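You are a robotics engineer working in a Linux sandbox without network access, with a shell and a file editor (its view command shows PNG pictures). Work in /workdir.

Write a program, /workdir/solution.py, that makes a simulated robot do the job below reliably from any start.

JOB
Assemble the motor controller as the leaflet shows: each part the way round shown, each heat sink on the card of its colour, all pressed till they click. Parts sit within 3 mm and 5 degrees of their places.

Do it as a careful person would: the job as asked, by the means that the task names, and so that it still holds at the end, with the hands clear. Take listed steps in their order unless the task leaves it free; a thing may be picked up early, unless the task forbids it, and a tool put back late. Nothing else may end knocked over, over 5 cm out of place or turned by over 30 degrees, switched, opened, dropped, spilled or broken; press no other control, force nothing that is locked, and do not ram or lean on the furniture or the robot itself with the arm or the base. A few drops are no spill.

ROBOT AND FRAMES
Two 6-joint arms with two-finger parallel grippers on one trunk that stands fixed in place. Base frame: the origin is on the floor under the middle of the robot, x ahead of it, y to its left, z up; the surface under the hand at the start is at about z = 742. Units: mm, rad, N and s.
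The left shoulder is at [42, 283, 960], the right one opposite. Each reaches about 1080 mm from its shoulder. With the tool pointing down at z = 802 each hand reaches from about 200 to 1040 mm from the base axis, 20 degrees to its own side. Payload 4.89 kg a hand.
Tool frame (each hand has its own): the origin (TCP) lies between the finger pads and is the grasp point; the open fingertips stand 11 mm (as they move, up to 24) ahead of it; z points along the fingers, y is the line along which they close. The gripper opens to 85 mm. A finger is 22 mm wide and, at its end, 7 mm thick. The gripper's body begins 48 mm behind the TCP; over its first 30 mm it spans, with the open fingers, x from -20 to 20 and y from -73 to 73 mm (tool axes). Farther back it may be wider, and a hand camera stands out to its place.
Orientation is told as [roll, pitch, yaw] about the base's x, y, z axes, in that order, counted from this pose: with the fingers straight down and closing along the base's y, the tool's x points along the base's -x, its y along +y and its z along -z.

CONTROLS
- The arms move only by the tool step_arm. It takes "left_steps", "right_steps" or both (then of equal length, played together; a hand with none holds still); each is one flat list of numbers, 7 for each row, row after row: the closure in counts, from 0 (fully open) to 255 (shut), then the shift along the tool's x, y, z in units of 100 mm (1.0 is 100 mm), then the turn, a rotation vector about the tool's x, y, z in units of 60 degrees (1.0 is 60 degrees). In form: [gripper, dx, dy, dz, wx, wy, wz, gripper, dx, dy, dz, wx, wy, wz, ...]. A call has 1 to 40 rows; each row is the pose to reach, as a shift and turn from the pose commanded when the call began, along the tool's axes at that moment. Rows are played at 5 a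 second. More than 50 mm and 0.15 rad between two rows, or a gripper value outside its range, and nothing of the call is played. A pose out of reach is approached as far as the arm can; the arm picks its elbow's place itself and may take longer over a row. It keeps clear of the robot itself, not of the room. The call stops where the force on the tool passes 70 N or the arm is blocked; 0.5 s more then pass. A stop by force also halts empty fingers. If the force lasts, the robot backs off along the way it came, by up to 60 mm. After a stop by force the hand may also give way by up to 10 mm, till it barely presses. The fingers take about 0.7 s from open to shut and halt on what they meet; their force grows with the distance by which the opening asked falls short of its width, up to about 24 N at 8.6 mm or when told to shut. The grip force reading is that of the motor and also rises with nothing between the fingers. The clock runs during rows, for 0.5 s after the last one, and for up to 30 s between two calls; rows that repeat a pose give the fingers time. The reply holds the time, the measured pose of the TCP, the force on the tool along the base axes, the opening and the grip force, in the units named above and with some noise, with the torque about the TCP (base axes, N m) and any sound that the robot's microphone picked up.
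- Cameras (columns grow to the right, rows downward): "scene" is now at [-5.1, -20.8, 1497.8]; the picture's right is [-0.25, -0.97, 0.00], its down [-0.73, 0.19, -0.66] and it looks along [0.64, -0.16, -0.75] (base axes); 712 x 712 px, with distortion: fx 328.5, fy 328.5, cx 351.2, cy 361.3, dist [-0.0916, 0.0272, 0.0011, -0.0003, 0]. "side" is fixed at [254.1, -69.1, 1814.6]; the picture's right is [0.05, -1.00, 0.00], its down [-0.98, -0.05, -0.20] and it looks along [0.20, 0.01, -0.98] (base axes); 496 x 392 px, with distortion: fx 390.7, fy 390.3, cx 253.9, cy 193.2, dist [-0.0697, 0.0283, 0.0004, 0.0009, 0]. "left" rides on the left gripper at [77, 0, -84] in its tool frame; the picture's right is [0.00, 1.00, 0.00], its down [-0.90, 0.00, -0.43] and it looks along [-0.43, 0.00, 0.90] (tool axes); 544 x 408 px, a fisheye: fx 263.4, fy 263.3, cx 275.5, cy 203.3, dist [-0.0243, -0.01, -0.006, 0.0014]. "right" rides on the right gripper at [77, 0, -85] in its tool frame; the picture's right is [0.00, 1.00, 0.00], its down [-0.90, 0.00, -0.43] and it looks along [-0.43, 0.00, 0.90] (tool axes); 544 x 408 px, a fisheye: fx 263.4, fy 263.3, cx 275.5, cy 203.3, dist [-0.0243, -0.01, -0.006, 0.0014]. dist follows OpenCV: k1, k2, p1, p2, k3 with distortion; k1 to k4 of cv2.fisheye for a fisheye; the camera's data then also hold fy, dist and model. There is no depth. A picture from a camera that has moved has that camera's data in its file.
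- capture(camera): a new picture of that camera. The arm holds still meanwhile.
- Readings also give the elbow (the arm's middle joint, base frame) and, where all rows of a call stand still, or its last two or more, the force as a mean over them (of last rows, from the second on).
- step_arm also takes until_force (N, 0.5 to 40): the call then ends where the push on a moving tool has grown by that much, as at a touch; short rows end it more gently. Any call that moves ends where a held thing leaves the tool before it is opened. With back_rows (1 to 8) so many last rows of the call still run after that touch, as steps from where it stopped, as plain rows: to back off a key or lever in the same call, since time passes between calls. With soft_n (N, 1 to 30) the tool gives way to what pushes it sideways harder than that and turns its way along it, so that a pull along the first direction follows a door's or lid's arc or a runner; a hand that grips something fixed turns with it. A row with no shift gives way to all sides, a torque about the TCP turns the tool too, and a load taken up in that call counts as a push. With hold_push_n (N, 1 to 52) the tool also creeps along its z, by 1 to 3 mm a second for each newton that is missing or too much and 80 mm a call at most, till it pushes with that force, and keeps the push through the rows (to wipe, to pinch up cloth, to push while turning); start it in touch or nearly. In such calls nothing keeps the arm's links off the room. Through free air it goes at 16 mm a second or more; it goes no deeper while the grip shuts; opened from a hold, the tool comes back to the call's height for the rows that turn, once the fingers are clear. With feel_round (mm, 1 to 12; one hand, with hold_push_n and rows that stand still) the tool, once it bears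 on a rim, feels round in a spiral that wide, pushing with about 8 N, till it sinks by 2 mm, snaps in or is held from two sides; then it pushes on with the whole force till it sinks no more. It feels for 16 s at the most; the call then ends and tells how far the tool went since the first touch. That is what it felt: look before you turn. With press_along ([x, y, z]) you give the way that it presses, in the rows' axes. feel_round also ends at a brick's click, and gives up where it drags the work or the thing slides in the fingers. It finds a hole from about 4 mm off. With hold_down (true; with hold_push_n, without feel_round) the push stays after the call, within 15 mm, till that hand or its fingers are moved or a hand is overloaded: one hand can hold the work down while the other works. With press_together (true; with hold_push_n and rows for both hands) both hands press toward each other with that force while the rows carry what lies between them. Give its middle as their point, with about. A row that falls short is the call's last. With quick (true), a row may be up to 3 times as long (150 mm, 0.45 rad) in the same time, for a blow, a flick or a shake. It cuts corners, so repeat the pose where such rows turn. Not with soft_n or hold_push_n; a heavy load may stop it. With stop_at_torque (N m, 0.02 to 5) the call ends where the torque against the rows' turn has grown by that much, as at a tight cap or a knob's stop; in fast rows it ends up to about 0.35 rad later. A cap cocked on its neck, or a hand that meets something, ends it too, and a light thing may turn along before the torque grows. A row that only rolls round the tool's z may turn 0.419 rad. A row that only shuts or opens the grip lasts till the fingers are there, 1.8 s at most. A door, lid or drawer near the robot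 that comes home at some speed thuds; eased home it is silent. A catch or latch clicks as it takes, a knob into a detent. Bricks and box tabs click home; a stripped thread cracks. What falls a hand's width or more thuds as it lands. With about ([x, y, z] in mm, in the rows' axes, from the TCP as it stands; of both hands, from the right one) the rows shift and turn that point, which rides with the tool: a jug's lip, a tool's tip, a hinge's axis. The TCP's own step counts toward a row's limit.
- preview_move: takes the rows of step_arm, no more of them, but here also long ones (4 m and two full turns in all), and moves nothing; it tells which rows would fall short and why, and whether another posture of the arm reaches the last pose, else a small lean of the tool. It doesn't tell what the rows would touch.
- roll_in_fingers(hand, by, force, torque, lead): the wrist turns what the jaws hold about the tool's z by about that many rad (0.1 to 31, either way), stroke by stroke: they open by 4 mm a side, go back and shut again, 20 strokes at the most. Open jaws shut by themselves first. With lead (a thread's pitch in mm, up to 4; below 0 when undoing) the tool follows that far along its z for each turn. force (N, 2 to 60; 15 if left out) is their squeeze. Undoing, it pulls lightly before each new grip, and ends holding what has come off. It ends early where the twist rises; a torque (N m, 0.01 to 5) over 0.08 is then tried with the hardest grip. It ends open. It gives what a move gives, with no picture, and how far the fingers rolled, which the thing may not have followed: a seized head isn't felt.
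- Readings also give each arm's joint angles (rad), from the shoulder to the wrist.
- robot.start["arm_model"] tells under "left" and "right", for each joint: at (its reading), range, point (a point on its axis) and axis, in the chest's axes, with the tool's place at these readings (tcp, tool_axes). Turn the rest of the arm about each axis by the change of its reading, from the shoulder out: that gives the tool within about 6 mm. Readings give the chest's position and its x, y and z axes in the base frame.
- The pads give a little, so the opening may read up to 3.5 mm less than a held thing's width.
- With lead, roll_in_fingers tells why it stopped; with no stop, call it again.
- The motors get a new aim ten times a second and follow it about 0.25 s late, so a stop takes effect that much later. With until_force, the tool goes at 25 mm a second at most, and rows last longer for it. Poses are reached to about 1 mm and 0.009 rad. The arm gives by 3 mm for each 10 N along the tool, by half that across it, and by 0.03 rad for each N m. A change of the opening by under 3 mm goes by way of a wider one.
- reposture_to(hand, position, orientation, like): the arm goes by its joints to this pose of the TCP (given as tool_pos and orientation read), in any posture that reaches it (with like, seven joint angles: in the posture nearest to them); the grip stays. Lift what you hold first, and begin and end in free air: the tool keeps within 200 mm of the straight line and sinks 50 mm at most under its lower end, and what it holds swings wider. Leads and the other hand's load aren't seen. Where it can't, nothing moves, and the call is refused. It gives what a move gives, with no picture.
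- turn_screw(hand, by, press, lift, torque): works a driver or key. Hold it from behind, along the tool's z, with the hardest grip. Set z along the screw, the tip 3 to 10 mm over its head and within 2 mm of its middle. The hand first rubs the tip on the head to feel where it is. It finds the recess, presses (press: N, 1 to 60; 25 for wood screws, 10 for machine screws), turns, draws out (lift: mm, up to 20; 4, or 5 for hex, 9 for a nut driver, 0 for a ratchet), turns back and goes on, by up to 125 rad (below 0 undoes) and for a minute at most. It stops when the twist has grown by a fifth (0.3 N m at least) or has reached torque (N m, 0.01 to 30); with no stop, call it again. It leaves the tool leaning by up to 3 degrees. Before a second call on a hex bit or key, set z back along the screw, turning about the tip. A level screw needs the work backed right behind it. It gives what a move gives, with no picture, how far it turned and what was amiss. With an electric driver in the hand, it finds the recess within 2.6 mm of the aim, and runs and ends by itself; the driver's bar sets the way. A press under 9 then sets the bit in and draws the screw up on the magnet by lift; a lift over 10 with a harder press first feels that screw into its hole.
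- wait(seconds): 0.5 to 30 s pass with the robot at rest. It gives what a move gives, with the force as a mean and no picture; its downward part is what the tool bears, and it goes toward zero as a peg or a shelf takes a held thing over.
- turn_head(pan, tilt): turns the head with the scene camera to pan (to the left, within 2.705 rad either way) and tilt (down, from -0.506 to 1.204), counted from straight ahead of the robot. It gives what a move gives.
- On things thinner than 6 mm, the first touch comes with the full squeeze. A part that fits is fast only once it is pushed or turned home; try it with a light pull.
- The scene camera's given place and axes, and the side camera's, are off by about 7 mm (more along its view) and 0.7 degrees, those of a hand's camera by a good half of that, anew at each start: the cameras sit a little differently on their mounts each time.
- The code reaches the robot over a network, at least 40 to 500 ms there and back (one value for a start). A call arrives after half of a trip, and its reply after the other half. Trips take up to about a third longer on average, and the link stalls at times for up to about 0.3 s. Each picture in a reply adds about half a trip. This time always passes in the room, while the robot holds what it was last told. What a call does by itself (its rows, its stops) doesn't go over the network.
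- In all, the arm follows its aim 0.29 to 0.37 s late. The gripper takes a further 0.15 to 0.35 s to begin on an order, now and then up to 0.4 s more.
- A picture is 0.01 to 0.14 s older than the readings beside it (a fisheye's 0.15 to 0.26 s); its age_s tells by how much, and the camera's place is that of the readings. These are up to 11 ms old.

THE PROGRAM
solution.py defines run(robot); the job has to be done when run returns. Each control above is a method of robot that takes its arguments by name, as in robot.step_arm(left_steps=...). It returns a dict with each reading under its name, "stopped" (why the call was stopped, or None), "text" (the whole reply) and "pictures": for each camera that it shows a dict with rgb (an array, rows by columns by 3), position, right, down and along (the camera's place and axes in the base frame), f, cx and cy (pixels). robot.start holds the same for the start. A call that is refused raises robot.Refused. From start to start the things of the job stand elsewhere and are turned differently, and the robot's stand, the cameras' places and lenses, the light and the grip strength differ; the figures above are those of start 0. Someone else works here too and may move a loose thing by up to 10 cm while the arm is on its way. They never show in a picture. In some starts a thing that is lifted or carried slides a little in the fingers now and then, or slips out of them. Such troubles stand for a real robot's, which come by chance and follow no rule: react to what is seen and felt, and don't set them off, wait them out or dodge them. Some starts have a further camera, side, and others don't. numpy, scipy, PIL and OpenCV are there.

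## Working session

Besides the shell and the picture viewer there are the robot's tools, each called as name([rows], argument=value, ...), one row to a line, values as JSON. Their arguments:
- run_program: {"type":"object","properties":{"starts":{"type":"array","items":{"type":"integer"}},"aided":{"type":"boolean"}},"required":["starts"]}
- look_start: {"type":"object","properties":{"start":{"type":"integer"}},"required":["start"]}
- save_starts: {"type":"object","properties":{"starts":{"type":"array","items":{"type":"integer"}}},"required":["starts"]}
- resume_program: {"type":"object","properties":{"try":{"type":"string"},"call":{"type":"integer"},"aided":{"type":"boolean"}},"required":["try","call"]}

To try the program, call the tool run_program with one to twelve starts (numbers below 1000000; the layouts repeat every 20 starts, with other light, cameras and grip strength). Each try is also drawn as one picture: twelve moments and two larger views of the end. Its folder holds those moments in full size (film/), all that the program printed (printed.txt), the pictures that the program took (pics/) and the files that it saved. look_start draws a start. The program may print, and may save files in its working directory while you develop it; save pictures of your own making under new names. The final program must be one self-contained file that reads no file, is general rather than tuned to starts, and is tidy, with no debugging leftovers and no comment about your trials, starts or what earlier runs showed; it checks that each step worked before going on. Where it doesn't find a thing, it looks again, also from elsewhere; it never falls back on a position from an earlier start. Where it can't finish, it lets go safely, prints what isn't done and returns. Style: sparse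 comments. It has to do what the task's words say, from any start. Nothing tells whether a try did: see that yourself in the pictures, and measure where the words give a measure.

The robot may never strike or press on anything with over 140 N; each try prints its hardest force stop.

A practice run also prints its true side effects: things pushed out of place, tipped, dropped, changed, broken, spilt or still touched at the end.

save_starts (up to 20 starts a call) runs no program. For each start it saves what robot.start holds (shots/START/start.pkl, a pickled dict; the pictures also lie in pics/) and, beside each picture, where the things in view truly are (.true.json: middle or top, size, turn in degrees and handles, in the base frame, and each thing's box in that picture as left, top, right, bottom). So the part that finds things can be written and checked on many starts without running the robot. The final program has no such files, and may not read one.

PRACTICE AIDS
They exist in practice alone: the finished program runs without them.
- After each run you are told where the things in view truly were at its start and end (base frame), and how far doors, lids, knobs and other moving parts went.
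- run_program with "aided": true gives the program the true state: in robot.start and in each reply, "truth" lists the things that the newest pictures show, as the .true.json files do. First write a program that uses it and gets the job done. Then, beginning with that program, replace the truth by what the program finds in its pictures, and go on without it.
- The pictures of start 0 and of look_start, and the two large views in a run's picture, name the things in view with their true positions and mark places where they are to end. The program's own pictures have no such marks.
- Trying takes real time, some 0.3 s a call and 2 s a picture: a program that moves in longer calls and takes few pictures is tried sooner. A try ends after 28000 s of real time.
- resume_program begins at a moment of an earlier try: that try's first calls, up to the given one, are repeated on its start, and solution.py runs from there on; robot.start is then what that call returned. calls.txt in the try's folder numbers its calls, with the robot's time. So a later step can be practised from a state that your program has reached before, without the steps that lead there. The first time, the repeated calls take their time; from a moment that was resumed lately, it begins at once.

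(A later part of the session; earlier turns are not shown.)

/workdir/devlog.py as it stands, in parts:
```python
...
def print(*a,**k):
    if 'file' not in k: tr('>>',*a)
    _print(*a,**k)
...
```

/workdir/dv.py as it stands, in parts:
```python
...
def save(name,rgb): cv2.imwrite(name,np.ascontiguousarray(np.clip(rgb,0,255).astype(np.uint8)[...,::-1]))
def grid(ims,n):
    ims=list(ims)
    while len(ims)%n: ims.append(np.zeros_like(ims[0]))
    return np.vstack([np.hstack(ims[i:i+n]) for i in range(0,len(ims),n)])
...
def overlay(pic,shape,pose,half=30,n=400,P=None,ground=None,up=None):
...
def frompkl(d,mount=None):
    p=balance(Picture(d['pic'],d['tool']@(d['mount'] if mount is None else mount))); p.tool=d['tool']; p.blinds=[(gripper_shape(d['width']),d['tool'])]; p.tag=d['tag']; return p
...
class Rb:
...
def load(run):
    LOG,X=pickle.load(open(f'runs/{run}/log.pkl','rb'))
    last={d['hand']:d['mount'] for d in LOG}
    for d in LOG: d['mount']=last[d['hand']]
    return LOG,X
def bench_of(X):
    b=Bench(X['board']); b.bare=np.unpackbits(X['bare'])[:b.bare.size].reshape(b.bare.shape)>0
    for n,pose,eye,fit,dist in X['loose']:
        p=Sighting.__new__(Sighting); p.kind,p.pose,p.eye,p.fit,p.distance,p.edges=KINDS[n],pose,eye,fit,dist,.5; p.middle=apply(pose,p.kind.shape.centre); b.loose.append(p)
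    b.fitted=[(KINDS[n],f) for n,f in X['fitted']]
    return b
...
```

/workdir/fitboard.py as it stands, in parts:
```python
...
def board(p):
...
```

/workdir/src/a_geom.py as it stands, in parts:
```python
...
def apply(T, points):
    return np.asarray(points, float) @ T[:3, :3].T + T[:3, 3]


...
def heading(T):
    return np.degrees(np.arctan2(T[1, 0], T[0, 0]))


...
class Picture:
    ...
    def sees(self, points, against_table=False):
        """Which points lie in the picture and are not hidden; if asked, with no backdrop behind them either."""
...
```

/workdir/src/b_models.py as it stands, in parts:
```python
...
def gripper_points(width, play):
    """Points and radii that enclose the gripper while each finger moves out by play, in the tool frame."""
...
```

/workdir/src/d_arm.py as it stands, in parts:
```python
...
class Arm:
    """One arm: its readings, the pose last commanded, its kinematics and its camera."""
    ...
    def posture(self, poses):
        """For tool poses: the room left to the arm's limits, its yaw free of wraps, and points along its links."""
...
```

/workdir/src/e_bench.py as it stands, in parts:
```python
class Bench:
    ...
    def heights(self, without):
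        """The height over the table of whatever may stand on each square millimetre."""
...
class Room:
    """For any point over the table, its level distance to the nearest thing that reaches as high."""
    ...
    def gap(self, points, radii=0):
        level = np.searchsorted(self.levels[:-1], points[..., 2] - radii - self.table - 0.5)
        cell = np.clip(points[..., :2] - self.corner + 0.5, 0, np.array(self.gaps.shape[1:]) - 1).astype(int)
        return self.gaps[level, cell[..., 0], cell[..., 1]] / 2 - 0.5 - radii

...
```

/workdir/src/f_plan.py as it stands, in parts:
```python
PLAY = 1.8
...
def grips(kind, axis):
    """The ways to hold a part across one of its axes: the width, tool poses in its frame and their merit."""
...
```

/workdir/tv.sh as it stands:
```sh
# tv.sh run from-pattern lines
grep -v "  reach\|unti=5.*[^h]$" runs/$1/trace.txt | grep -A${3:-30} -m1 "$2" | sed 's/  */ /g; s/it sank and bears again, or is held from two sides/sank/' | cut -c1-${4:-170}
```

run_program(starts=[1,2,3,4,5,13,15,19], aided=true)

```text
start 1: the program ran to its end; ended at 1019 s after 427 calls; force stops 0; side effects: none; picture: runs/013_start1/film.png
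truly, at the start (base frame, mm): red driver card middle [420.0, 2.0, 750.0], turned -81.0 degrees; red heat sink middle [669.0, 91.0, 750.0], turned 78.0 degrees; purple driver card middle [532.0, 53.0, 750.0], turned 104.0 degrees; purple heat sink middle [700.0, -47.0, 750.0], turned 58.0 degrees; blue driver card middle [436.0, -110.0, 750.0], turned -51.0 degrees; blue heat sink middle [494.0, -235.0, 750.0], turned -54.0 degrees; green terminal block middle [794.0, -305.0, 752.0], turned 117.0 degrees; green terminal block middle [447.0, -267.0, 752.0], turned -153.0 degrees; green terminal block middle [484.0, -468.0, 752.0], turned -53.0 degrees; orange terminal block middle [440.0, -339.0, 752.0], turned 168.0 degrees; black relay middle [602.0, -419.0, 756.0], turned 40.0 degrees; black relay middle [767.0, -366.0, 756.0], turned 6.0 degrees; black relay middle [411.0, -474.0, 756.0], turned 157.0 degrees; red blade fuse middle [819.0, -388.0, 744.0], turned -104.0 degrees; yellow blade fuse middle [505.0, -304.0, 744.0], turned 28.0 degrees; processor module middle [902.0, 29.0, 749.0], turned 47.0 degrees
truly, at the end (base frame, mm): red driver card middle [627.0, -160.0, 772.0], turned -90.0 degrees; red heat sink middle [627.0, -160.0, 784.0], turned 90.0 degrees; purple driver card middle [627.0, -208.0, 772.0], turned -89.0 degrees; purple heat sink middle [627.0, -208.0, 784.0], turned 90.0 degrees; blue driver card middle [627.0, -256.0, 772.0], turned -89.0 degrees; blue heat sink middle [627.0, -256.0, 784.0], turned -90.0 degrees; green terminal block middle [673.0, -160.0, 775.0], turned 90.0 degrees; green terminal block middle [673.0, -256.0, 775.0], turned -90.0 degrees; green terminal block middle [673.0, -208.0, 775.0], turned -90.0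 degrees; orange terminal block middle [673.0, -326.0, 775.0], turned 90.0 degrees; black relay middle [599.0, -303.0, 779.0], turned -90.0 degrees; black relay middle [635.0, -304.0, 779.0], turned -90.0 degrees; black relay middle [564.0, -304.0, 779.0], turned -90.0 degrees; red blade fuse middle [635.0, -348.0, 775.0], turned 90.0 degrees; yellow blade fuse middle [603.0, -348.0, 776.0], turned 90.0 degrees; processor module middle [565.0, -161.0, 775.0], turned -90.0 degrees

start 2: the program ran to its end; ended at 1687 s after 608 calls; force stops 0; side effects: none; picture: runs/013_start2/film.png
truly, at the start (base frame, mm): red driver card middle [535.0, -128.0, 750.0], turned -165.0 degrees; red heat sink middle [454.0, 64.0, 750.0], turned -61.0 degrees; purple driver card middle [755.0, 200.0, 750.0], turned 129.0 degrees; purple heat sink middle [635.0, 48.0, 750.0], turned -99.0 degrees; blue driver card middle [682.0, 112.0, 750.0], turned 61.0 degrees; blue heat sink middle [684.0, 29.0, 750.0], turned -145.0 degrees; green terminal block middle [509.0, -62.0, 752.0], turned -130.0 degrees; green terminal block middle [434.0, -194.0, 752.0], turned 0.0 degrees; green terminal block middle [735.0, -396.0, 752.0], turned -98.0 degrees; orange terminal block middle [560.0, -452.0, 752.0], turned 160.0 degrees; black relay middle [401.0, -365.0, 756.0], turned -1.0 degrees; black relay middle [796.0, -234.0, 756.0], turned -17.0 degrees; black relay middle [897.0, -399.0, 756.0], turned -49.0 degrees; red blade fuse middle [885.0, -474.0, 744.0], turned -54.0 degrees; yellow blade fuse middle [662.0, -285.0, 746.0], turned -4.0 degrees; processor module middle [560.0, 188.0, 749.0], turned 164.0 degrees
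truly, at the end (base frame, mm): red driver card middle [677.0, -60.0, 772.0], turned -90.0 degrees; red heat sink middle [677.0, -60.0, 784.0], turned -90.0 degrees; purple driver card middle [677.0, -108.0, 772.0], turned -90.0 degrees; purple heat sink middle [677.0, -108.0, 784.0], turned -90.0 degrees; blue driver card middle [677.0, -156.0, 772.0], turned -90.0 degrees; blue heat sink middle [677.0, -156.0, 784.0], turned -90.0 degrees; green terminal block middle [723.0, -108.0, 775.0], turned -90.0 degrees; green terminal block middle [723.0, -60.0, 775.0], turned 90.0 degrees; green terminal block middle [723.0, -156.0, 775.0], turned -90.0 degrees; orange terminal block middle [723.0, -226.0, 775.0], turned 90.0 degrees; black relay middle [649.0, -204.0, 779.0], turned -90.0 degrees; black relay middle [685.0, -204.0, 779.0], turned -90.0 degrees; black relay middle [897.0, -399.0, 756.0], turned -49.0 degrees; red blade fuse middle [885.0, -474.0, 744.0], turned -54.0 degrees; yellow blade fuse middle [653.0, -248.0, 775.0], turned 90.0 degrees; processor module middle [615.0, -61.0, 775.0], turned -90.0 degrees
TROUBLE the blue card is not where it was seen
TROUBLE a finger met something over the purple heat sink
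TROUBLE a finger met something over the relay
TROUBLE no room to grip the relay
TROUBLE no room to grip the relay
TROUBLE no room to grip the relay
TROUBLE no room to grip the relay
TROUBLE no room to grip the relay
TROUBLE no room to grip the relay
TROUBLE no room to grip the relay
TROUBLE no room to grip the relay
TROUBLE no room to grip the relay
TROUBLE no room to grip the relay
GAVE UP relay no room to grip the relay
TROUBLE no room to grip the red fuse
TROUBLE no room to grip the red fuse
TROUBLE no room to grip the red fuse
TROUBLE no room to grip the red fuse
TROUBLE no room to grip the red fuse
TROUBLE no room to grip the red fuse
TROUBLE no room to grip the red fuse
TROUBLE no room to grip the red fuse
TROUBLE no room to grip the red fuse
TROUBLE no room to grip the red fuse
GAVE UP red fuse no room to grip the red fuse

start 3: the program ran to its end; ended at 2943 s after 729 calls; force stops 0; side effects: none; picture: runs/013_start3/film.png
truly, at the start (base frame, mm): red driver card middle [741.0, 130.0, 750.0], turned -65.0 degrees; red heat sink middle [521.0, 75.0, 750.0], turned -85.0 degrees; purple driver card middle [431.0, -90.0, 750.0], turned 116.0 degrees; purple heat sink middle [417.0, -30.0, 750.0], turned -150.0 degrees; blue driver card middle [356.0, 95.0, 750.0], turned -78.0 degrees; blue heat sink middle [651.0, 93.0, 750.0], turned -39.0 degrees; green terminal block middle [627.0, -381.0, 752.0], turned 179.0 degrees; green terminal block middle [838.0, -426.0, 752.0], turned -157.0 degrees; green terminal block middle [381.0, -203.0, 752.0], turned 62.0 degrees; orange terminal block middle [650.0, -338.0, 752.0], turned -165.0 degrees; black relay middle [280.0, -278.0, 756.0], turned 115.0 degrees; black relay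 middle [421.0, -300.0, 756.0], turned 40.0 degrees; black relay middle [362.0, -115.0, 756.0], turned -67.0 degrees; red blade fuse middle [750.0, -268.0, 744.0], turned 3.0 degrees; yellow blade fuse middle [657.0, 47.0, 744.0], turned -57.0 degrees; processor module middle [604.0, 153.0, 749.0], turned -95.0 degrees
truly, at the end (base frame, mm): red driver card middle [748.0, 52.0, 750.0], turned -63.0 degrees; red heat sink middle [578.0, -59.0, 772.0], turned -90.0 degrees; purple driver card middle [577.0, -108.0, 773.0], turned -90.0 degrees; purple heat sink middle [577.0, -108.0, 784.0], turned -90.0 degrees; blue driver card middle [577.0, -156.0, 773.0], turned -90.0 degrees; blue heat sink middle [577.0, -156.0, 784.0], turned -90.0 degrees; green terminal block middle [623.0, -108.0, 775.0], turned 91.0 degrees; green terminal block middle [838.0, -426.0, 752.0], turned -157.0 degrees; green terminal block middle [623.0, -60.0, 775.0], turned 90.0 degrees; orange terminal block middle [623.0, -226.0, 775.0], turned 90.0 degrees; black relay middle [549.0, -204.0, 779.0], turned -90.0 degrees; black relay middle [513.0, -204.0, 779.0], turned -90.0 degrees; black relay middle [585.0, -204.0, 779.0], turned -90.0 degrees; red blade fuse middle [750.0, -268.0, 744.0], turned 3.0 degrees; yellow blade fuse middle [553.0, -248.0, 776.0], turned 90.0 degrees; processor module middle [515.0, -61.0, 775.0], turned -90.0 degrees
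TROUBLE no room to grip the green terminal
TROUBLE no room to grip the green terminal
TROUBLE no room to grip the green terminal
TROUBLE no room to grip the green terminal
TROUBLE no room to grip the green terminal
TROUBLE no room to grip the green terminal
TROUBLE no room to grip the green terminal
TROUBLE no room to grip the green terminal
TROUBLE no room to grip the green terminal
TROUBLE no room to grip the green terminal
GAVE UP green terminal no room to grip the green terminal
TROUBLE the fingers missed the red card
TROUBLE no red card is in sight
TROUBLE move refused: row 1 steps farther than a row can; nothing moved
TROUBLE no red card is in sight
TROUBLE no clear way
TROUBLE no clear way
TROUBLE no clear way
TROUBLE no clear way
TROUBLE no clear way
TROUBLE no clear way
GAVE UP red card no clear way
NO CLICK red heat sink
TROUBLE no room to grip the red fuse
TROUBLE no room to grip the red fuse
TROUBLE no room to grip the red fuse
TROUBLE no room to grip the red fuse
TROUBLE no room to grip the red fuse
TROUBLE no room to grip the red fuse
TROUBLE no room to grip the red fuse
TROUBLE no room to grip the red fuse
TROUBLE no room to grip the red fuse
TROUBLE no room to grip the red fuse
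GAVE UP red fuse no room to grip the red fuse

start 4: the program ran to its end; ended at 1049 s after 436 calls; force stops 0; side effects: none; picture: runs/013_start4/film.png
truly, at the start (base frame, mm): red driver card middle [634.0, 11.0, 750.0], turned -123.0 degrees; red heat sink middle [426.0, 117.0, 750.0], turned 114.0 degrees; purple driver card middle [808.0, 68.0, 750.0], turned 95.0 degrees; purple heat sink middle [658.0, 137.0, 750.0], turned -43.0 degrees; blue driver card middle [818.0, -73.0, 750.0], turned -155.0 degrees; blue heat sink middle [423.0, -61.0, 750.0], turned 7.0 degrees; green terminal block middle [466.0, -348.0, 752.0], turned 11.0 degrees; green terminal block middle [549.0, -276.0, 752.0], turned 137.0 degrees; green terminal block middle [811.0, -474.0, 752.0], turned -100.0 degrees; orange terminal block middle [658.0, -339.0, 752.0], turned 151.0 degrees; black relay middle [454.0, -112.0, 756.0], turned -168.0 degrees; black relay middle [599.0, -360.0, 756.0], turned 71.0 degrees; black relay middle [612.0, -443.0, 756.0], turned 131.0 degrees; red blade fuse middle [822.0, -136.0, 744.0], turned -76.0 degrees; yellow blade fuse middle [662.0, -506.0, 744.0], turned 38.0 degrees; processor module middle [591.0, 215.0, 749.0], turned -129.0 degrees
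truly, at the end (base frame, mm): red driver card middle [677.0, -60.0, 773.0], turned -90.0 degrees; red heat sink middle [495.0, 10.0, 757.0], turned 89.0 degrees; purple driver card middle [677.0, -108.0, 772.0], turned -90.0 degrees; purple heat sink middle [677.0, -108.0, 784.0], turned -89.0 degrees; blue driver card middle [677.0, -156.0, 773.0], turned -90.0 degrees; blue heat sink middle [677.0, -156.0, 784.0], turned 90.0 degrees; green terminal block middle [723.0, -60.0, 775.0], turned 90.0 degrees; green terminal block middle [723.0, -108.0, 775.0], turned 91.0 degrees; green terminal block middle [723.0, -156.0, 775.0], turned -90.0 degrees; orange terminal block middle [723.0, -226.0, 775.0], turned -90.0 degrees; black relay middle [685.0, -204.0, 779.0], turned -90.0 degrees; black relay middle [649.0, -204.0, 779.0], turned -90.0 degrees; black relay middle [613.0, -204.0, 779.0], turned -90.0 degrees; red blade fuse middle [685.0, -248.0, 775.0], turned 90.0 degrees; yellow blade fuse middle [653.0, -248.0, 775.0], turned 90.0 degrees; processor module middle [615.0, -61.0, 775.0], turned -90.0 degrees
TROUBLE stopped on the way: stopped in row 9 (right hand): the held thing left the tool; the commanded pose is now the measured one
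TROUBLE no room to grip the red heat sink
TROUBLE no room to grip the red heat sink
TROUBLE no room to grip the red heat sink
TROUBLE no room to grip the red heat sink
TROUBLE no room to grip the red heat sink
TROUBLE no room to grip the red heat sink
TROUBLE no room to grip the red heat sink
TROUBLE no room to grip the red heat sink
GAVE UP red heat sink no room to grip the red heat sink

start 5: the program ran to its end; ended at 1427 s after 608 calls; force stops 0; side effects: none; picture: runs/013_start5/film.png
truly, at the start (base frame, mm): red driver card middle [711.0, 82.0, 750.0], turned 175.0 degrees; red heat sink middle [719.0, 14.0, 750.0], turned -28.0 degrees; purple driver card middle [422.0, -88.0, 750.0], turned 117.0 degrees; purple heat sink middle [427.0, -206.0, 750.0], turned -93.0 degrees; blue driver card middle [770.0, -149.0, 750.0], turned 40.0 degrees; blue heat sink middle [533.0, 130.0, 750.0], turned -68.0 degrees; green terminal block middle [467.0, -21.0, 752.0], turned 146.0 degrees; green terminal block middle [744.0, -522.0, 752.0], turned -134.0 degrees; green terminal block middle [402.0, -332.0, 752.0], turned -136.0 degrees; orange terminal block middle [531.0, -349.0, 752.0], turned -10.0 degrees; black relay middle [580.0, -371.0, 756.0], turned -16.0 degrees; black relay middle [737.0, -209.0, 756.0], turned -15.0 degrees; black relay middle [650.0, -447.0, 756.0], turned 91.0 degrees; red blade fuse middle [785.0, -262.0, 744.0], turned -154.0 degrees; yellow blade fuse middle [364.0, -223.0, 744.0], turned -135.0 degrees; processor module middle [490.0, -98.0, 749.0], turned 156.0 degrees
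truly, at the end (base frame, mm): red driver card middle [627.0, -60.0, 772.0], turned -90.0 degrees; red heat sink middle [627.0, -60.0, 784.0], turned -90.0 degrees; purple driver card middle [627.0, -108.0, 773.0], turned -90.0 degrees; purple heat sink middle [627.0, -108.0, 784.0], turned -89.0 degrees; blue driver card middle [627.0, -156.0, 773.0], turned -90.0 degrees; blue heat sink middle [627.0, -156.0, 784.0], turned -89.0 degrees; green terminal block middle [673.0, -60.0, 775.0], turned 90.0 degrees; green terminal block middle [673.0, -108.0, 775.0], turned -90.0 degrees; green terminal block middle [673.0, -156.0, 775.0], turned -90.0 degrees; orange terminal block middle [673.0, -226.0, 775.0], turned -90.0 degrees; black relay middle [563.0, -204.0, 779.0], turned -90.0 degrees; black relay middle [599.0, -204.0, 779.0], turned -90.0 degrees; black relay middle [635.0, -204.0, 779.0], turned -90.0 degrees; red blade fuse middle [635.0, -248.0, 775.0], turned 90.0 degrees; yellow blade fuse middle [603.0, -247.0, 776.0], turned 90.0 degrees; processor module middle [565.0, -61.0, 775.0], turned -90.0 degrees
TROUBLE a finger met something over the relay
TROUBLE a finger met something over the display
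TROUBLE the processor is not where it was seen

start 13: the program ran to its end; ended at 1055 s after 447 calls; force stops 0; side effects: none; picture: runs/013_start13/film.png
truly, at the start (base frame, mm): red driver card middle [340.0, -11.0, 750.0], turned -69.0 degrees; red heat sink middle [664.0, 76.0, 750.0], turned 1.0 degrees; purple driver card middle [488.0, -243.0, 750.0], turned -166.0 degrees; purple heat sink middle [507.0, -13.0, 750.0], turned 81.0 degrees; blue driver card middle [780.0, 134.0, 750.0], turned -137.0 degrees; blue heat sink middle [705.0, 28.0, 750.0], turned -125.0 degrees; green terminal block middle [544.0, -407.0, 752.0], turned 89.0 degrees; green terminal block middle [749.0, -99.0, 752.0], turned -82.0 degrees; green terminal block middle [754.0, -535.0, 752.0], turned -54.0 degrees; orange terminal block middle [380.0, -253.0, 752.0], turned -177.0 degrees; black relay middle [492.0, -107.0, 756.0], turned 111.0 degrees; black relay middle [672.0, -389.0, 756.0], turned 137.0 degrees; black relay middle [428.0, -278.0, 756.0], turned 151.0 degrees; red blade fuse middle [694.0, -338.0, 746.0], turned 178.0 degrees; yellow blade fuse middle [735.0, -211.0, 744.0], turned 22.0 degrees; processor module middle [628.0, 149.0, 749.0], turned 8.0 degrees
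truly, at the end (base frame, mm): red driver card middle [627.0, -110.0, 772.0], turned -90.0 degrees; red heat sink middle [627.0, -110.0, 784.0], turned 90.0 degrees; purple driver card middle [627.0, -158.0, 772.0], turned -90.0 degrees; purple heat sink middle [627.0, -158.0, 784.0], turned 91.0 degrees; blue driver card middle [627.0, -206.0, 772.0], turned -90.0 degrees; blue heat sink middle [627.0, -206.0, 784.0], turned -90.0 degrees; green terminal block middle [673.0, -158.0, 775.0], turned 89.0 degrees; green terminal block middle [673.0, -206.0, 775.0], turned -90.0 degrees; green terminal block middle [673.0, -110.0, 775.0], turned -90.0 degrees; orange terminal block middle [673.0, -276.0, 775.0], turned -91.0 degrees; black relay middle [563.0, -254.0, 779.0], turned -90.0 degrees; black relay middle [635.0, -254.0, 780.0], turned -90.0 degrees; black relay middle [599.0, -254.0, 779.0], turned -90.0 degrees; red blade fuse middle [635.0, -298.0, 775.0], turned 90.0 degrees; yellow blade fuse middle [603.0, -298.0, 776.0], turned 90.0 degrees; processor module middle [565.0, -111.0, 772.0], turned -90.0 degrees

start 15: the program ran to its end; ended at 1048 s after 421 calls; force stops 0; side effects: none; picture: runs/013_start15/film.png
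truly, at the start (base frame, mm): red driver card middle [803.0, 137.0, 750.0], turned 112.0 degrees; red heat sink middle [446.0, -142.0, 750.0], turned 5.0 degrees; purple driver card middle [679.0, 6.0, 750.0], turned 146.0 degrees; purple heat sink middle [575.0, -4.0, 750.0], turned 67.0 degrees; blue driver card middle [547.0, 79.0, 750.0], turned -152.0 degrees; blue heat sink middle [734.0, 82.0, 750.0], turned 63.0 degrees; green terminal block middle [614.0, -381.0, 752.0], turned 57.0 degrees; green terminal block middle [652.0, -447.0, 752.0], turned -6.0 degrees; green terminal block middle [537.0, -161.0, 752.0], turned 40.0 degrees; orange terminal block middle [713.0, -447.0, 752.0], turned -95.0 degrees; black relay middle [571.0, -110.0, 756.0], turned -163.0 degrees; black relay middle [834.0, -180.0, 756.0], turned 4.0 degrees; black relay middle [639.0, -545.0, 756.0], turned 25.0 degrees; red blade fuse middle [710.0, -332.0, 748.0], turned -2.0 degrees; yellow blade fuse middle [802.0, -512.0, 744.0], turned -143.0 degrees; processor module middle [898.0, 67.0, 749.0], turned -134.0 degrees
truly, at the end (base frame, mm): red driver card middle [677.0, -110.0, 772.0], turned -90.0 degrees; red heat sink middle [677.0, -110.0, 784.0], turned 90.0 degrees; purple driver card middle [677.0, -158.0, 773.0], turned -90.0 degrees; purple heat sink middle [677.0, -158.0, 784.0], turned 90.0 degrees; blue driver card middle [677.0, -206.0, 772.0], turned -90.0 degrees; blue heat sink middle [677.0, -206.0, 784.0], turned 90.0 degrees; green terminal block middle [723.0, -110.0, 775.0], turned 90.0 degrees; green terminal block middle [723.0, -158.0, 775.0], turned -91.0 degrees; green terminal block middle [723.0, -206.0, 775.0], turned 90.0 degrees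; orange terminal block middle [723.0, -276.0, 775.0], turned -90.0 degrees; black relay middle [613.0, -254.0, 779.0], turned -90.0 degrees; black relay middle [685.0, -254.0, 779.0], turned -90.0 degrees; black relay middle [649.0, -254.0, 779.0], turned -91.0 degrees; red blade fuse middle [710.0, -332.0, 748.0], turned -2.0 degrees; yellow blade fuse middle [653.0, -298.0, 775.0], turned -90.0 degrees; processor module middle [615.0, -111.0, 775.0], turned -90.0 degrees
TROUBLE the fingers missed the green terminal
TROUBLE no room to grip the red fuse
TROUBLE no room to grip the red fuse
TROUBLE no room to grip the red fuse
TROUBLE no room to grip the red fuse
TROUBLE no room to grip the red fuse
TROUBLE no room to grip the red fuse
TROUBLE no room to grip the red fuse
TROUBLE no room to grip the red fuse
TROUBLE no room to grip the red fuse
TROUBLE no room to grip the red fuse
GAVE UP red fuse no room to grip the red fuse

start 19: the program ran to its end; ended at 5519 s after 1150 calls; force stops 0; side effects: none; picture: runs/013_start19/film.png
truly, at the start (base frame, mm): red driver card middle [831.0, 89.0, 750.0], turned 123.0 degrees; red heat sink middle [912.0, -148.0, 750.0], turned -127.0 degrees; purple driver card middle [603.0, -194.0, 750.0], turned 161.0 degrees; purple heat sink middle [786.0, 198.0, 750.0], turned 79.0 degrees; blue driver card middle [940.0, 47.0, 750.0], turned -168.0 degrees; blue heat sink middle [899.0, -83.0, 750.0], turned -140.0 degrees; green terminal block middle [781.0, -334.0, 752.0], turned -133.0 degrees; green terminal block middle [819.0, -394.0, 752.0], turned -50.0 degrees; green terminal block middle [776.0, -454.0, 752.0], turned -134.0 degrees; orange terminal block middle [509.0, -228.0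, 752.0], turned -90.0 degrees; black relay middle [594.0, -135.0, 756.0], turned -43.0 degrees; black relay middle [904.0, -283.0, 756.0], turned -38.0 degrees; black relay middle [624.0, -418.0, 756.0], turned -143.0 degrees; red blade fuse middle [579.0, -311.0, 744.0], turned -5.0 degrees; yellow blade fuse middle [637.0, -324.0, 744.0], turned 61.0 degrees; processor module middle [905.0, -210.0, 749.0], turned 150.0 degrees
truly, at the end (base frame, mm): red driver card middle [777.0, -60.0, 772.0], turned -90.0 degrees; red heat sink middle [777.0, -60.0, 784.0], turned -90.0 degrees; purple driver card middle [777.0, -108.0, 773.0], turned -90.0 degrees; purple heat sink middle [777.0, -108.0, 784.0], turned 90.0 degrees; blue driver card middle [777.0, -156.0, 772.0], turned -90.0 degrees; blue heat sink middle [777.0, -156.0, 784.0], turned -91.0 degrees; green terminal block middle [823.0, -60.0, 775.0], turned -90.0 degrees; green terminal block middle [823.0, -108.0, 775.0], turned -90.0 degrees; green terminal block middle [740.0, -177.0, 770.0], turned 90.0 degrees; orange terminal block middle [823.0, -226.0, 775.0], turned -90.0 degrees; black relay middle [713.0, -204.0, 779.0], turned -90.0 degrees; black relay middle [749.0, -204.0, 779.0], turned -89.0 degrees; black relay middle [785.0, -204.0, 779.0], turned -90.0 degrees; red blade fuse middle [785.0, -248.0, 776.0], turned 90.0 degrees; yellow blade fuse middle [753.0, -248.0, 775.0], turned 90.0 degrees; processor module middle [715.0, -61.0, 773.0], turned -89.0 degrees
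TROUBLE stopped on the way: stopped in row 11 (right hand): the held thing left the tool; the commanded pose is now the measured one
TROUBLE stopped on the way: stopped in row 8 (right hand): the held thing left the tool; the commanded pose is now the measured one
TROUBLE no green terminal is in sight
TROUBLE move refused: row 1 steps farther than a row can; nothing moved
TROUBLE no green terminal is in sight
TROUBLE no green terminal is in sight
TROUBLE no green terminal is in sight
TROUBLE no green terminal is in sight
TROUBLE no green terminal is in sight
TROUBLE no green terminal is in sight
TROUBLE no green terminal is in sight
TROUBLE no green terminal is in sight
GAVE UP green terminal no green terminal is in sight
TROUBLE a finger met something over the orange terminal
```

```bash
cd /workdir && grep -h "end cpu" runs/013*/trace.txt | tr '\n' ';' && cat > t10.py <<'EOF'
from dv import *
ims=[]
for run,name,at in (('013_start2','relay',(897,-399)),('013_start2','red fuse',(885,-474)),('013_start3','green terminal',(838,-426)),('013_start3','red fuse',(750,-268)),('013_start15','red fuse',(710,-332)),('013_start4','red heat sink',(495,10))):
    LOG,X=load(run); b=bench_of(X)
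    part=min([p for p in b.loose if p.kind.name==name],key=lambda p:np.linalg.norm(p.middle[:2]-at)); print(run,name,part.middle,part.fit,part.pose[2,:3],heading(part.pose))
    h=b.heights(part); im=cv2.applyColorMap(np.uint8(np.clip(np.sqrt(h)*14,0,255)),cv2.COLORMAP_JET)[...,::-1].copy()
    c=(apply(part.pose,part.kind.shape.corners)[:,1::-1]-b.corner[::-1]).astype(np.int32); cv2.polylines(im,[cv2.convexHull(c)],True,(255,255,255))
    m=(part.middle[:2]-b.corner).astype(int); im=np.pad(im,((150,150),(150,150),(0,0)))[m[0]:m[0]+300,m[1]:m[1]+300][::-1,::-1]
    best=min((d for d in LOG if d['tag']!='insert' and d['part']==name and frompkl(d).sees(part.middle[None])[0]),key=lambda d:np.linalg.norm((d['tool']@d['mount'])[:3,3]-part.middle))
    ims+=[im,overlay(frompkl(best),part.kind.shape,part.pose,60,300,up=np.array([1.,0,0]))]
save('v.png',grid(ims,4))
EOF
python t10.py
```

```text
1019 #427 end cpu 213;1055 #447 end cpu 221;1048 #421 end cpu 294;5519 #1150 end cpu 3028;1687 #608 end cpu 680;2943 #729 end cpu 1357;1048 #436 end cpu 275;1427 #608 end cpu 398;013_start2 relay [ 896.46 -399.45  756.48] 0.8763531681669895 [0. 0. 1.] -55.0
013_start2 red fuse [ 884.74 -474.01  744.5 ] 0.9439519608162067 [0.   1.   0.05] -55.0
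013_start3 green terminal [ 835.95 -424.77  752.64] 0.7124242664999356 [0. 0. 1.] 15.000000000000002
013_start3 red fuse [ 749.68 -267.65  744.16] 0.9502242170102043 [0.   1.   0.05] 0.0
013_start15 red fuse [ 709.44 -335.85  744.09] 0.805493304178418 [0.   1.   0.06] 179.09183607262278
013_start4 red heat sink [494.8   13.74 757.29] 0.9417255738642658 [ 1. -0.  0.] 95.13886440282147
```

View /workdir/v.png

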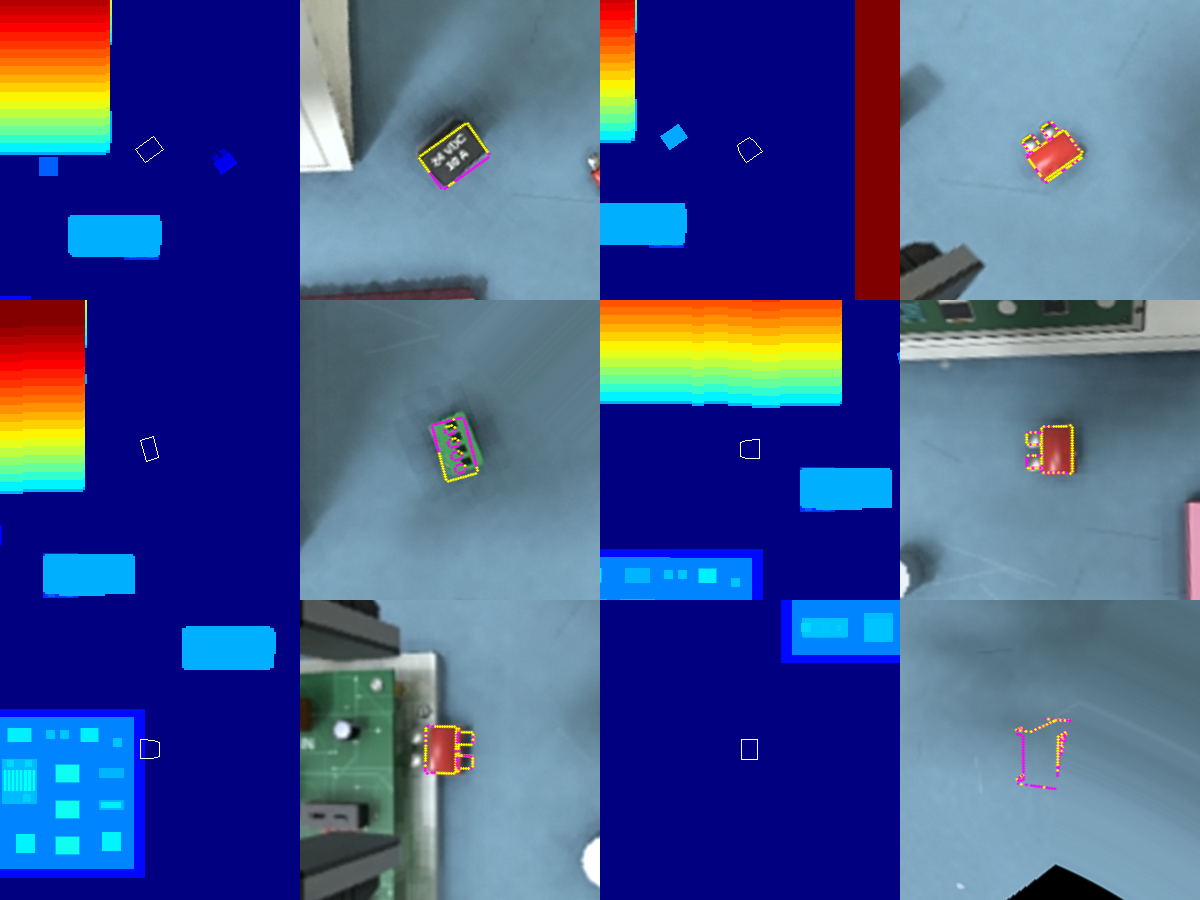

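```bash
cd /workdir && cat > t10.py <<'EOF'
from dv import *
for run,name,at in (('013_start2','relay',(897,-399)),('013_start2','red fuse',(885,-474)),('013_start3','green terminal',(838,-426)),('013_start3','red fuse',(750,-268)),('013_start4','red heat sink',(495,10))):
    LOG,X=load(run); b=bench_of(X); del LOG
    part=min([p for p in b.loose if p.kind.name==name],key=lambda p:np.linalg.norm(p.middle[:2]-at)); print(run,name,part.middle,b.board[:3,3])
    arm=Arm(Rb(2),'right',[]); room=Room(b,part); k=part.kind
    print('wall y',b.corner[1]+np.flatnonzero(b.heights(part)[300]<1000)[0])
    for axis in k.axes:
        w,poses,merit=grips(k,axis); P=part.pose@poses; ln=np.degrees(np.arccos(np.clip(-P[:,2,2],-1,1))); P=P[ln<50]; ln=ln[ln<50]
        if not len(P): continue
        reach,_,links=arm.posture(P); pts,rad=gripper_points(w,PLAY); lg=room.gap(links,52)
        g=np.array([room.gap(apply(T,pts),rad) for T in P]); tot=np.min([reach,lg.min(1),g.min(1)],0)
        for i in np.argsort(-tot)[:1].tolist()+[np.argmax(np.minimum(g.min(1),3)-ln/10+np.minimum(reach,0))]:
            print('  axis',axis,'lean %.0f reach %.0f'%(ln[i],reach[i]),'link',lg[i].argmin(),lg[i].min(),links[i,lg[i].argmin()].round(),'grip',g[i].min(),pts[g[i].argmin()],apply(P[i],pts[g[i].argmin()]).round())
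EOF
python t10.py
```

```text
013_start2 relay [ 896.46 -399.45  756.48] [ 664.85 -150.    764.03]
wall y -580.0
  axis 0 lean 0 reach 69 link 6 -0.5 [ 783. -529. 1016.] grip 4.0 [-15.    30.2  -19.96] [ 896. -363.  793.]
  axis 0 lean 0 reach 69 link 6 -0.5 [ 783. -529. 1017.] grip 4.0 [-15.    30.2  -19.96] [ 896. -363.  794.]
  axis 1 lean 23 reach 121 link 0 23.5 [ 861. -348.  903.] grip -5.5 [-15. -66. -78.] [ 921. -319.  838.]
  axis 1 lean 15 reach 30 link 6 -52.5 [ 812. -582. 1031.] grip 5.5 [ 15.  62. -58.] [ 952. -371.  838.]
013_start2 red fuse [ 884.74 -474.01  744.5 ] [ 664.85 -150.    764.03]
wall y -580.0
  axis 0 lean 28 reach -14 link 6 -13.5 [ 865. -542. 1009.] grip -0.5 [-11.   -18.55  15.29] [ 896. -489.  740.]
  axis 0 lean 2 reach 86 link 6 -52.5 [ 752. -595. 1008.] grip 32.5 [-7.5  32.18 -1.71] [ 877. -440.  770.]
013_start3 green terminal [ 835.95 -424.77  752.64] [ 565.1  -149.69  763.69]
wall y -580.0
  axis 0 lean 8 reach 143 link 6 -0.5 [ 709. -529. 1006.] grip 18.0 [ -27.71  -16.   -105.  ] [ 842. -385.  872.]
  axis 0 lean 0 reach 137 link 6 -18.5 [ 711. -547. 1016.] grip 19.5 [-27.71 -16.   -84.  ] [ 843. -388.  858.]
  axis 1 lean 15 reach 38 link 6 -9.5 [ 786. -538. 1027.] grip -5.5 [-15. -66. -78.] [ 831. -358.  849.]
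  axis 1 lean 8 reach 169 link 6 -29.5 [ 676. -558. 1008.] grip 3.0 [-15.  62. -58.] [ 824. -364.  839.]
013_start3 red fuse [ 749.68 -267.65  744.16] [ 565.1  -149.69  763.69]
wall y -580.0
  axis 0 lean 2 reach 209 link 0 34.5 [ 750. -274.  911.] grip 0.5 [  0.   -38.05 -19.71] [ 788. -270.  788.]
  axis 0 lean 2 reach 207 link 0 35.5 [ 750. -266.  910.] grip 0.5 [ 15.   -38.05 -19.71] [ 788. -277.  787.]
013_start4 red heat sink [494.8   13.74 757.29] [ 665.07 -150.16  763.89]
wall y -582.0
  axis 1 lean 8 reach 133 link 0 75.0 [495.  33. 914.] grip 74.5 [ 6.   19.3  24.19] [514.  17. 749.]
  axis 1 lean 0 reach 299 link 0 75.0 [495.  15. 914.] grip 71.5 [  8.5  -19.3   23.49] [514.   6. 748.]
```

```bash
cd /workdir && for r in 013_start4 013_start19; do grep -B4 -A5 "left the tool $" runs/$r/trace.txt | grep -v ">> TROUBLE stopped" | sed 's/  */ /g' | cut -c1-150; echo; done; grep -h "grip moved" runs/013*/trace.txt | sed 's/.*moved//; s/[][]/ /g' | awk '{m=0; for(i=1;i<=3;i++) if($i>1.6||$i<-1.6) m=1; for(i=4;i<=6;i++) if($i>3||$i<-3) m=1; if(m) print}'; for r in 013_start13 013_start19 013_start5; do sh tv.sh $r "===== processor" 12 | grep -v "pic\|plan"; done
```

```text
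 338 #148 pic 23 approach right 
 338 #148 plan [425.7 117.7 750.3] fit 0.95 e 0.73 d 195 up 1.00 yaw 114 right direct sc 1.91 w 30 lean 0/0 tip [ 0. -0. 5.5]
 347 #151 reach [425.7 117.8 807.3] err [-0.5 -0.3 -0.4] [0.3 0. 0.2]
 349 #152 unti=5 [425.4 117.9 771.8] F [0.5 0.4 0.5] w 42.9 
 355 #155 [676.5 -59.2 836.9] F [-0.9 -0.5 -0.6] w 0.0 the held thing left the tool 
 357 #157 pic 24 look_about right 
 361 #159 pic 25 explore right 
 366 #161 pic 26 explore right 
 372 #163 pic 27 explore right 

 303 #87 pic 38 approach right 
 303 #87 plan [ 776.3 -454.1 752.8] fit 0.89 e 0.77 d 195 up 1.00 yaw 45 right direct sc 1.40 w 22 lean 23/22 tip [-0. -3.5 13.8]
 310 #90 reach [ 772.2 -450.1 814.3] err [ 0.1 0.4 -0.1] [-0.1 -0.3 -0.2]
 312 #91 unti=5 [ 771.4 -449.5 778.7] F [ 0.2 -0.1 0.4] w 35.2 
 319 #94 [813.6 -59.4 843.8] F [ 0.6 -1.4 0.3] w 0.0 the held thing left the tool 
 322 #96 pic 39 look_about right 
 322 #96 plan [ 781. -332.3 752.8] fit 0.89 e 0.50 d 262 up 1.00 yaw 50 right direct sc 1.94 w 22 lean 0/0 tip [ 0. 0. 11.5]
 328 #98 pic 40 approach right 
 328 #98 plan [ 781.1 -334.1 752.8] fit 0.89 e 0.85 d 210 up 1.00 yaw 47 right direct sc 1.94 w 22 lean 0/0 tip [-0. 0. 11.5]
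--
 588 #179 pic 70 approach right 
 588 #179 plan [ 818.9 -394.3 752.8] fit 0.86 e 0.89 d 209 up 1.00 yaw 130 right direct sc 1.89 w 22 lean 0/0 tip [ 0. 0. 11.5]
 599 #183 reach [ 818.9 -394.3 813.8] err [ 0.4 -0.4 0.3] [0. 0.2 0. ]
 602 #184 unti=5 [ 817.9 -395.4 778.9] F [0.3 1.6 0.6] w 30.9 
 607 #187 [ 822.7 -140.7 842.1] F [ 0.2 -0.1 -0.6] w 0.0 the held thing left the tool 
 613 #189 pic 71 look_about right 
 613 #189 plan [ 821.9 -318.7 752.8] fit 0.87 e 0.50 d 255 up 1.00 yaw 120 right direct sc 1.95 w 22 lean 0/0 tip [ 0. 0. 11.5]
 618 #191 pic 72 approach right 
 618 #191 plan [ 821.2 -319.5 752.8] fit 0.87 e 0.93 d 209 up 1.00 yaw 120 right direct sc 1.95 w 22 lean 0/0 tip [ 0. 0. 11.5]

   0.7 -0.1 -1.3   -0.  -4.1  0.  
  -0.   0.5 -0.7    0.1 -4.2 -0.2 
 907 #381 ===== processor (-88, -49, 2.5) cpu 200 393
 938 #393 grip moved [ 0.2 0.1 -0.1] [-0. 0.5 0.2]
 943 #396 unti=4 [ 565.1 -109.9 802.3] F [ 0.2 -0.3 -0.6] w 18.1 touch 
 961 #397 hold=14 feel=1.5 [ 564.9 -110.9 796.9] F [-1.8 -1.2 9.6] w 18.1 [[-0.3, -1.3, -4.4]]
 963 #398 hold=20 [ 564.9 -110.9 796.8] F [-3.8 -2.4 19.2] w 18.1 
 973 #404 unti=6 [ 566.9 -112.7 803.1] F [-0.8 0.3 0. ] w 0.0 touch 
 975 #405 hold=20 [ 567.1 -112.8 800.5] F [-4.4 -1.7 20.3] w 0.0 snap 
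 976 #406 ===== knob (12, -50, 7) cpu 211 393
5381 #1090 ===== processor (-88, -49, 2.5) cpu 3006 763
5418 #1104 grip moved [-0.3 -0. -0.2] [-0. 0.9 0.1]
5423 #1107 unti=4 [715.2 -61.6 804.7] F [ 0.4 -0.1 0.1] w 18.1 touch 
5436 #1108 hold=14 feel=1.5 [714.4 -63.2 800.6] F [0.2 0.3 0.3] w 18.1 sank [[-0.6, -1.4, -2.4]]
5438 #1109 hold=20 [714.1 -63. 797.6] F [-3.9 -1.9 20. ] w 18.1 snap 
5442 #1111 ===== knob (12, -50, 7) cpu 3017 763
 970 #426 ===== processor (-88, -49, 2.5) cpu 242 521
```

```bash
cd /workdir && ls runs/013_start13/film/ | tr '\n' ' '; sh tv.sh 013_start1 "===== processor" 40 | grep  "unti=4\|hold\|grip m" | head -4;  sh tv.sh 013_start5 "===== processor" 40 | grep  "unti=4\|hold\|grip m"| head -4; sh tv.sh 013_start4 "===== processor" 40 | grep  "unti=4\|hold\|grip m"| head -4; python - <<'EOF'
from dv import *
for r in ('013_start13','013_start19','013_start1','013_start4','013_start5'):
    LOG,X=load(r); print(r,X['board'][:3,3],[t for t in LOG[-1]['truth'] if 'proc' in t['name']])
EOF
```

```text
00_0s.png 01_27s.png 02_113s.png 03_149s.png 04_197s.png 05_248s.png 06_355s.png 07_445s.png 08_553s.png 09_688s.png 10_943s.png 11_1055s.png  926 #388 grip moved [-0.6 0.6 0.4] [ 0.2 -0.6 -0. ]
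 930 #390 unti=4 [ 568. -161.1 798.3] F [-2.6 -0.8 0.4] w 45.3 touch 
 941 #391 hold=14 feel=1.5 [ 568. -160.9 792. ] F [-1.3 0.2 0. ] w 45.3 snap sank [[-0.2, 0.1, -4.1]]
 968 #405 grip moved [-0.8 0. 0.5] [0. 0.5 0. ]
 964 #395 grip moved [ 0.3 0.2 -0. ] [-0. 0.5 -0.1]
 967 #397 unti=4 [615. -61.7 803.9] F [-0.4 0.9 -0.5] w 18.0 touch 
 980 #398 hold=14 feel=1.5 [614.7 -62.1 798. ] F [ 0.6 0.8 -1.3] w 18.0 snap sank [[-0.4, -0.3, -3.8]]
1008 #413 grip moved [-0.8 0.2 0.3] [ 0.2 1.2 -0. ]
013_start13 [ 614.86 -199.74  763.38] [{'name': 'processor module', 'centre': [565.0, -111.0, 772.0], 'size': [46.0, 18.0, 14.0], 'yaw': -90.0, 'tilt': 3, 'foot_top_z': [765.0, 780.0]}]
013_start19 [ 765.02 -149.97  763.85] [{'name': 'processor module', 'centre': [715.0, -61.0, 773.0], 'size': [46.0, 18.0, 14.0], 'yaw': -89.0, 'tilt': 1, 'foot_top_z': [766.0, 781.0]}]
013_start1 [ 615.25 -249.7   763.3 ] [{'name': 'processor module', 'centre': [565.0, -161.0, 775.0], 'size': [46.0, 18.0, 14.0], 'yaw': -90.0, 'tilt': 1, 'foot_top_z': [767.0, 782.0]}]
013_start4 [ 665.07 -150.16  763.89] [{'name': 'processor module', 'centre': [615.0, -61.0, 775.0], 'size': [46.0, 18.0, 14.0], 'yaw': -90.0, 'tilt': 1, 'foot_top_z': [767.0, 782.0]}]
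013_start5 [ 615.23 -149.71  763.56] [{'name': 'processor module', 'centre': [565.0, -61.0, 775.0], 'size': [46.0, 18.0, 14.0], 'yaw': -90.0, 'tilt': 1, 'foot_top_z': [767.0, 782.0]}]
```

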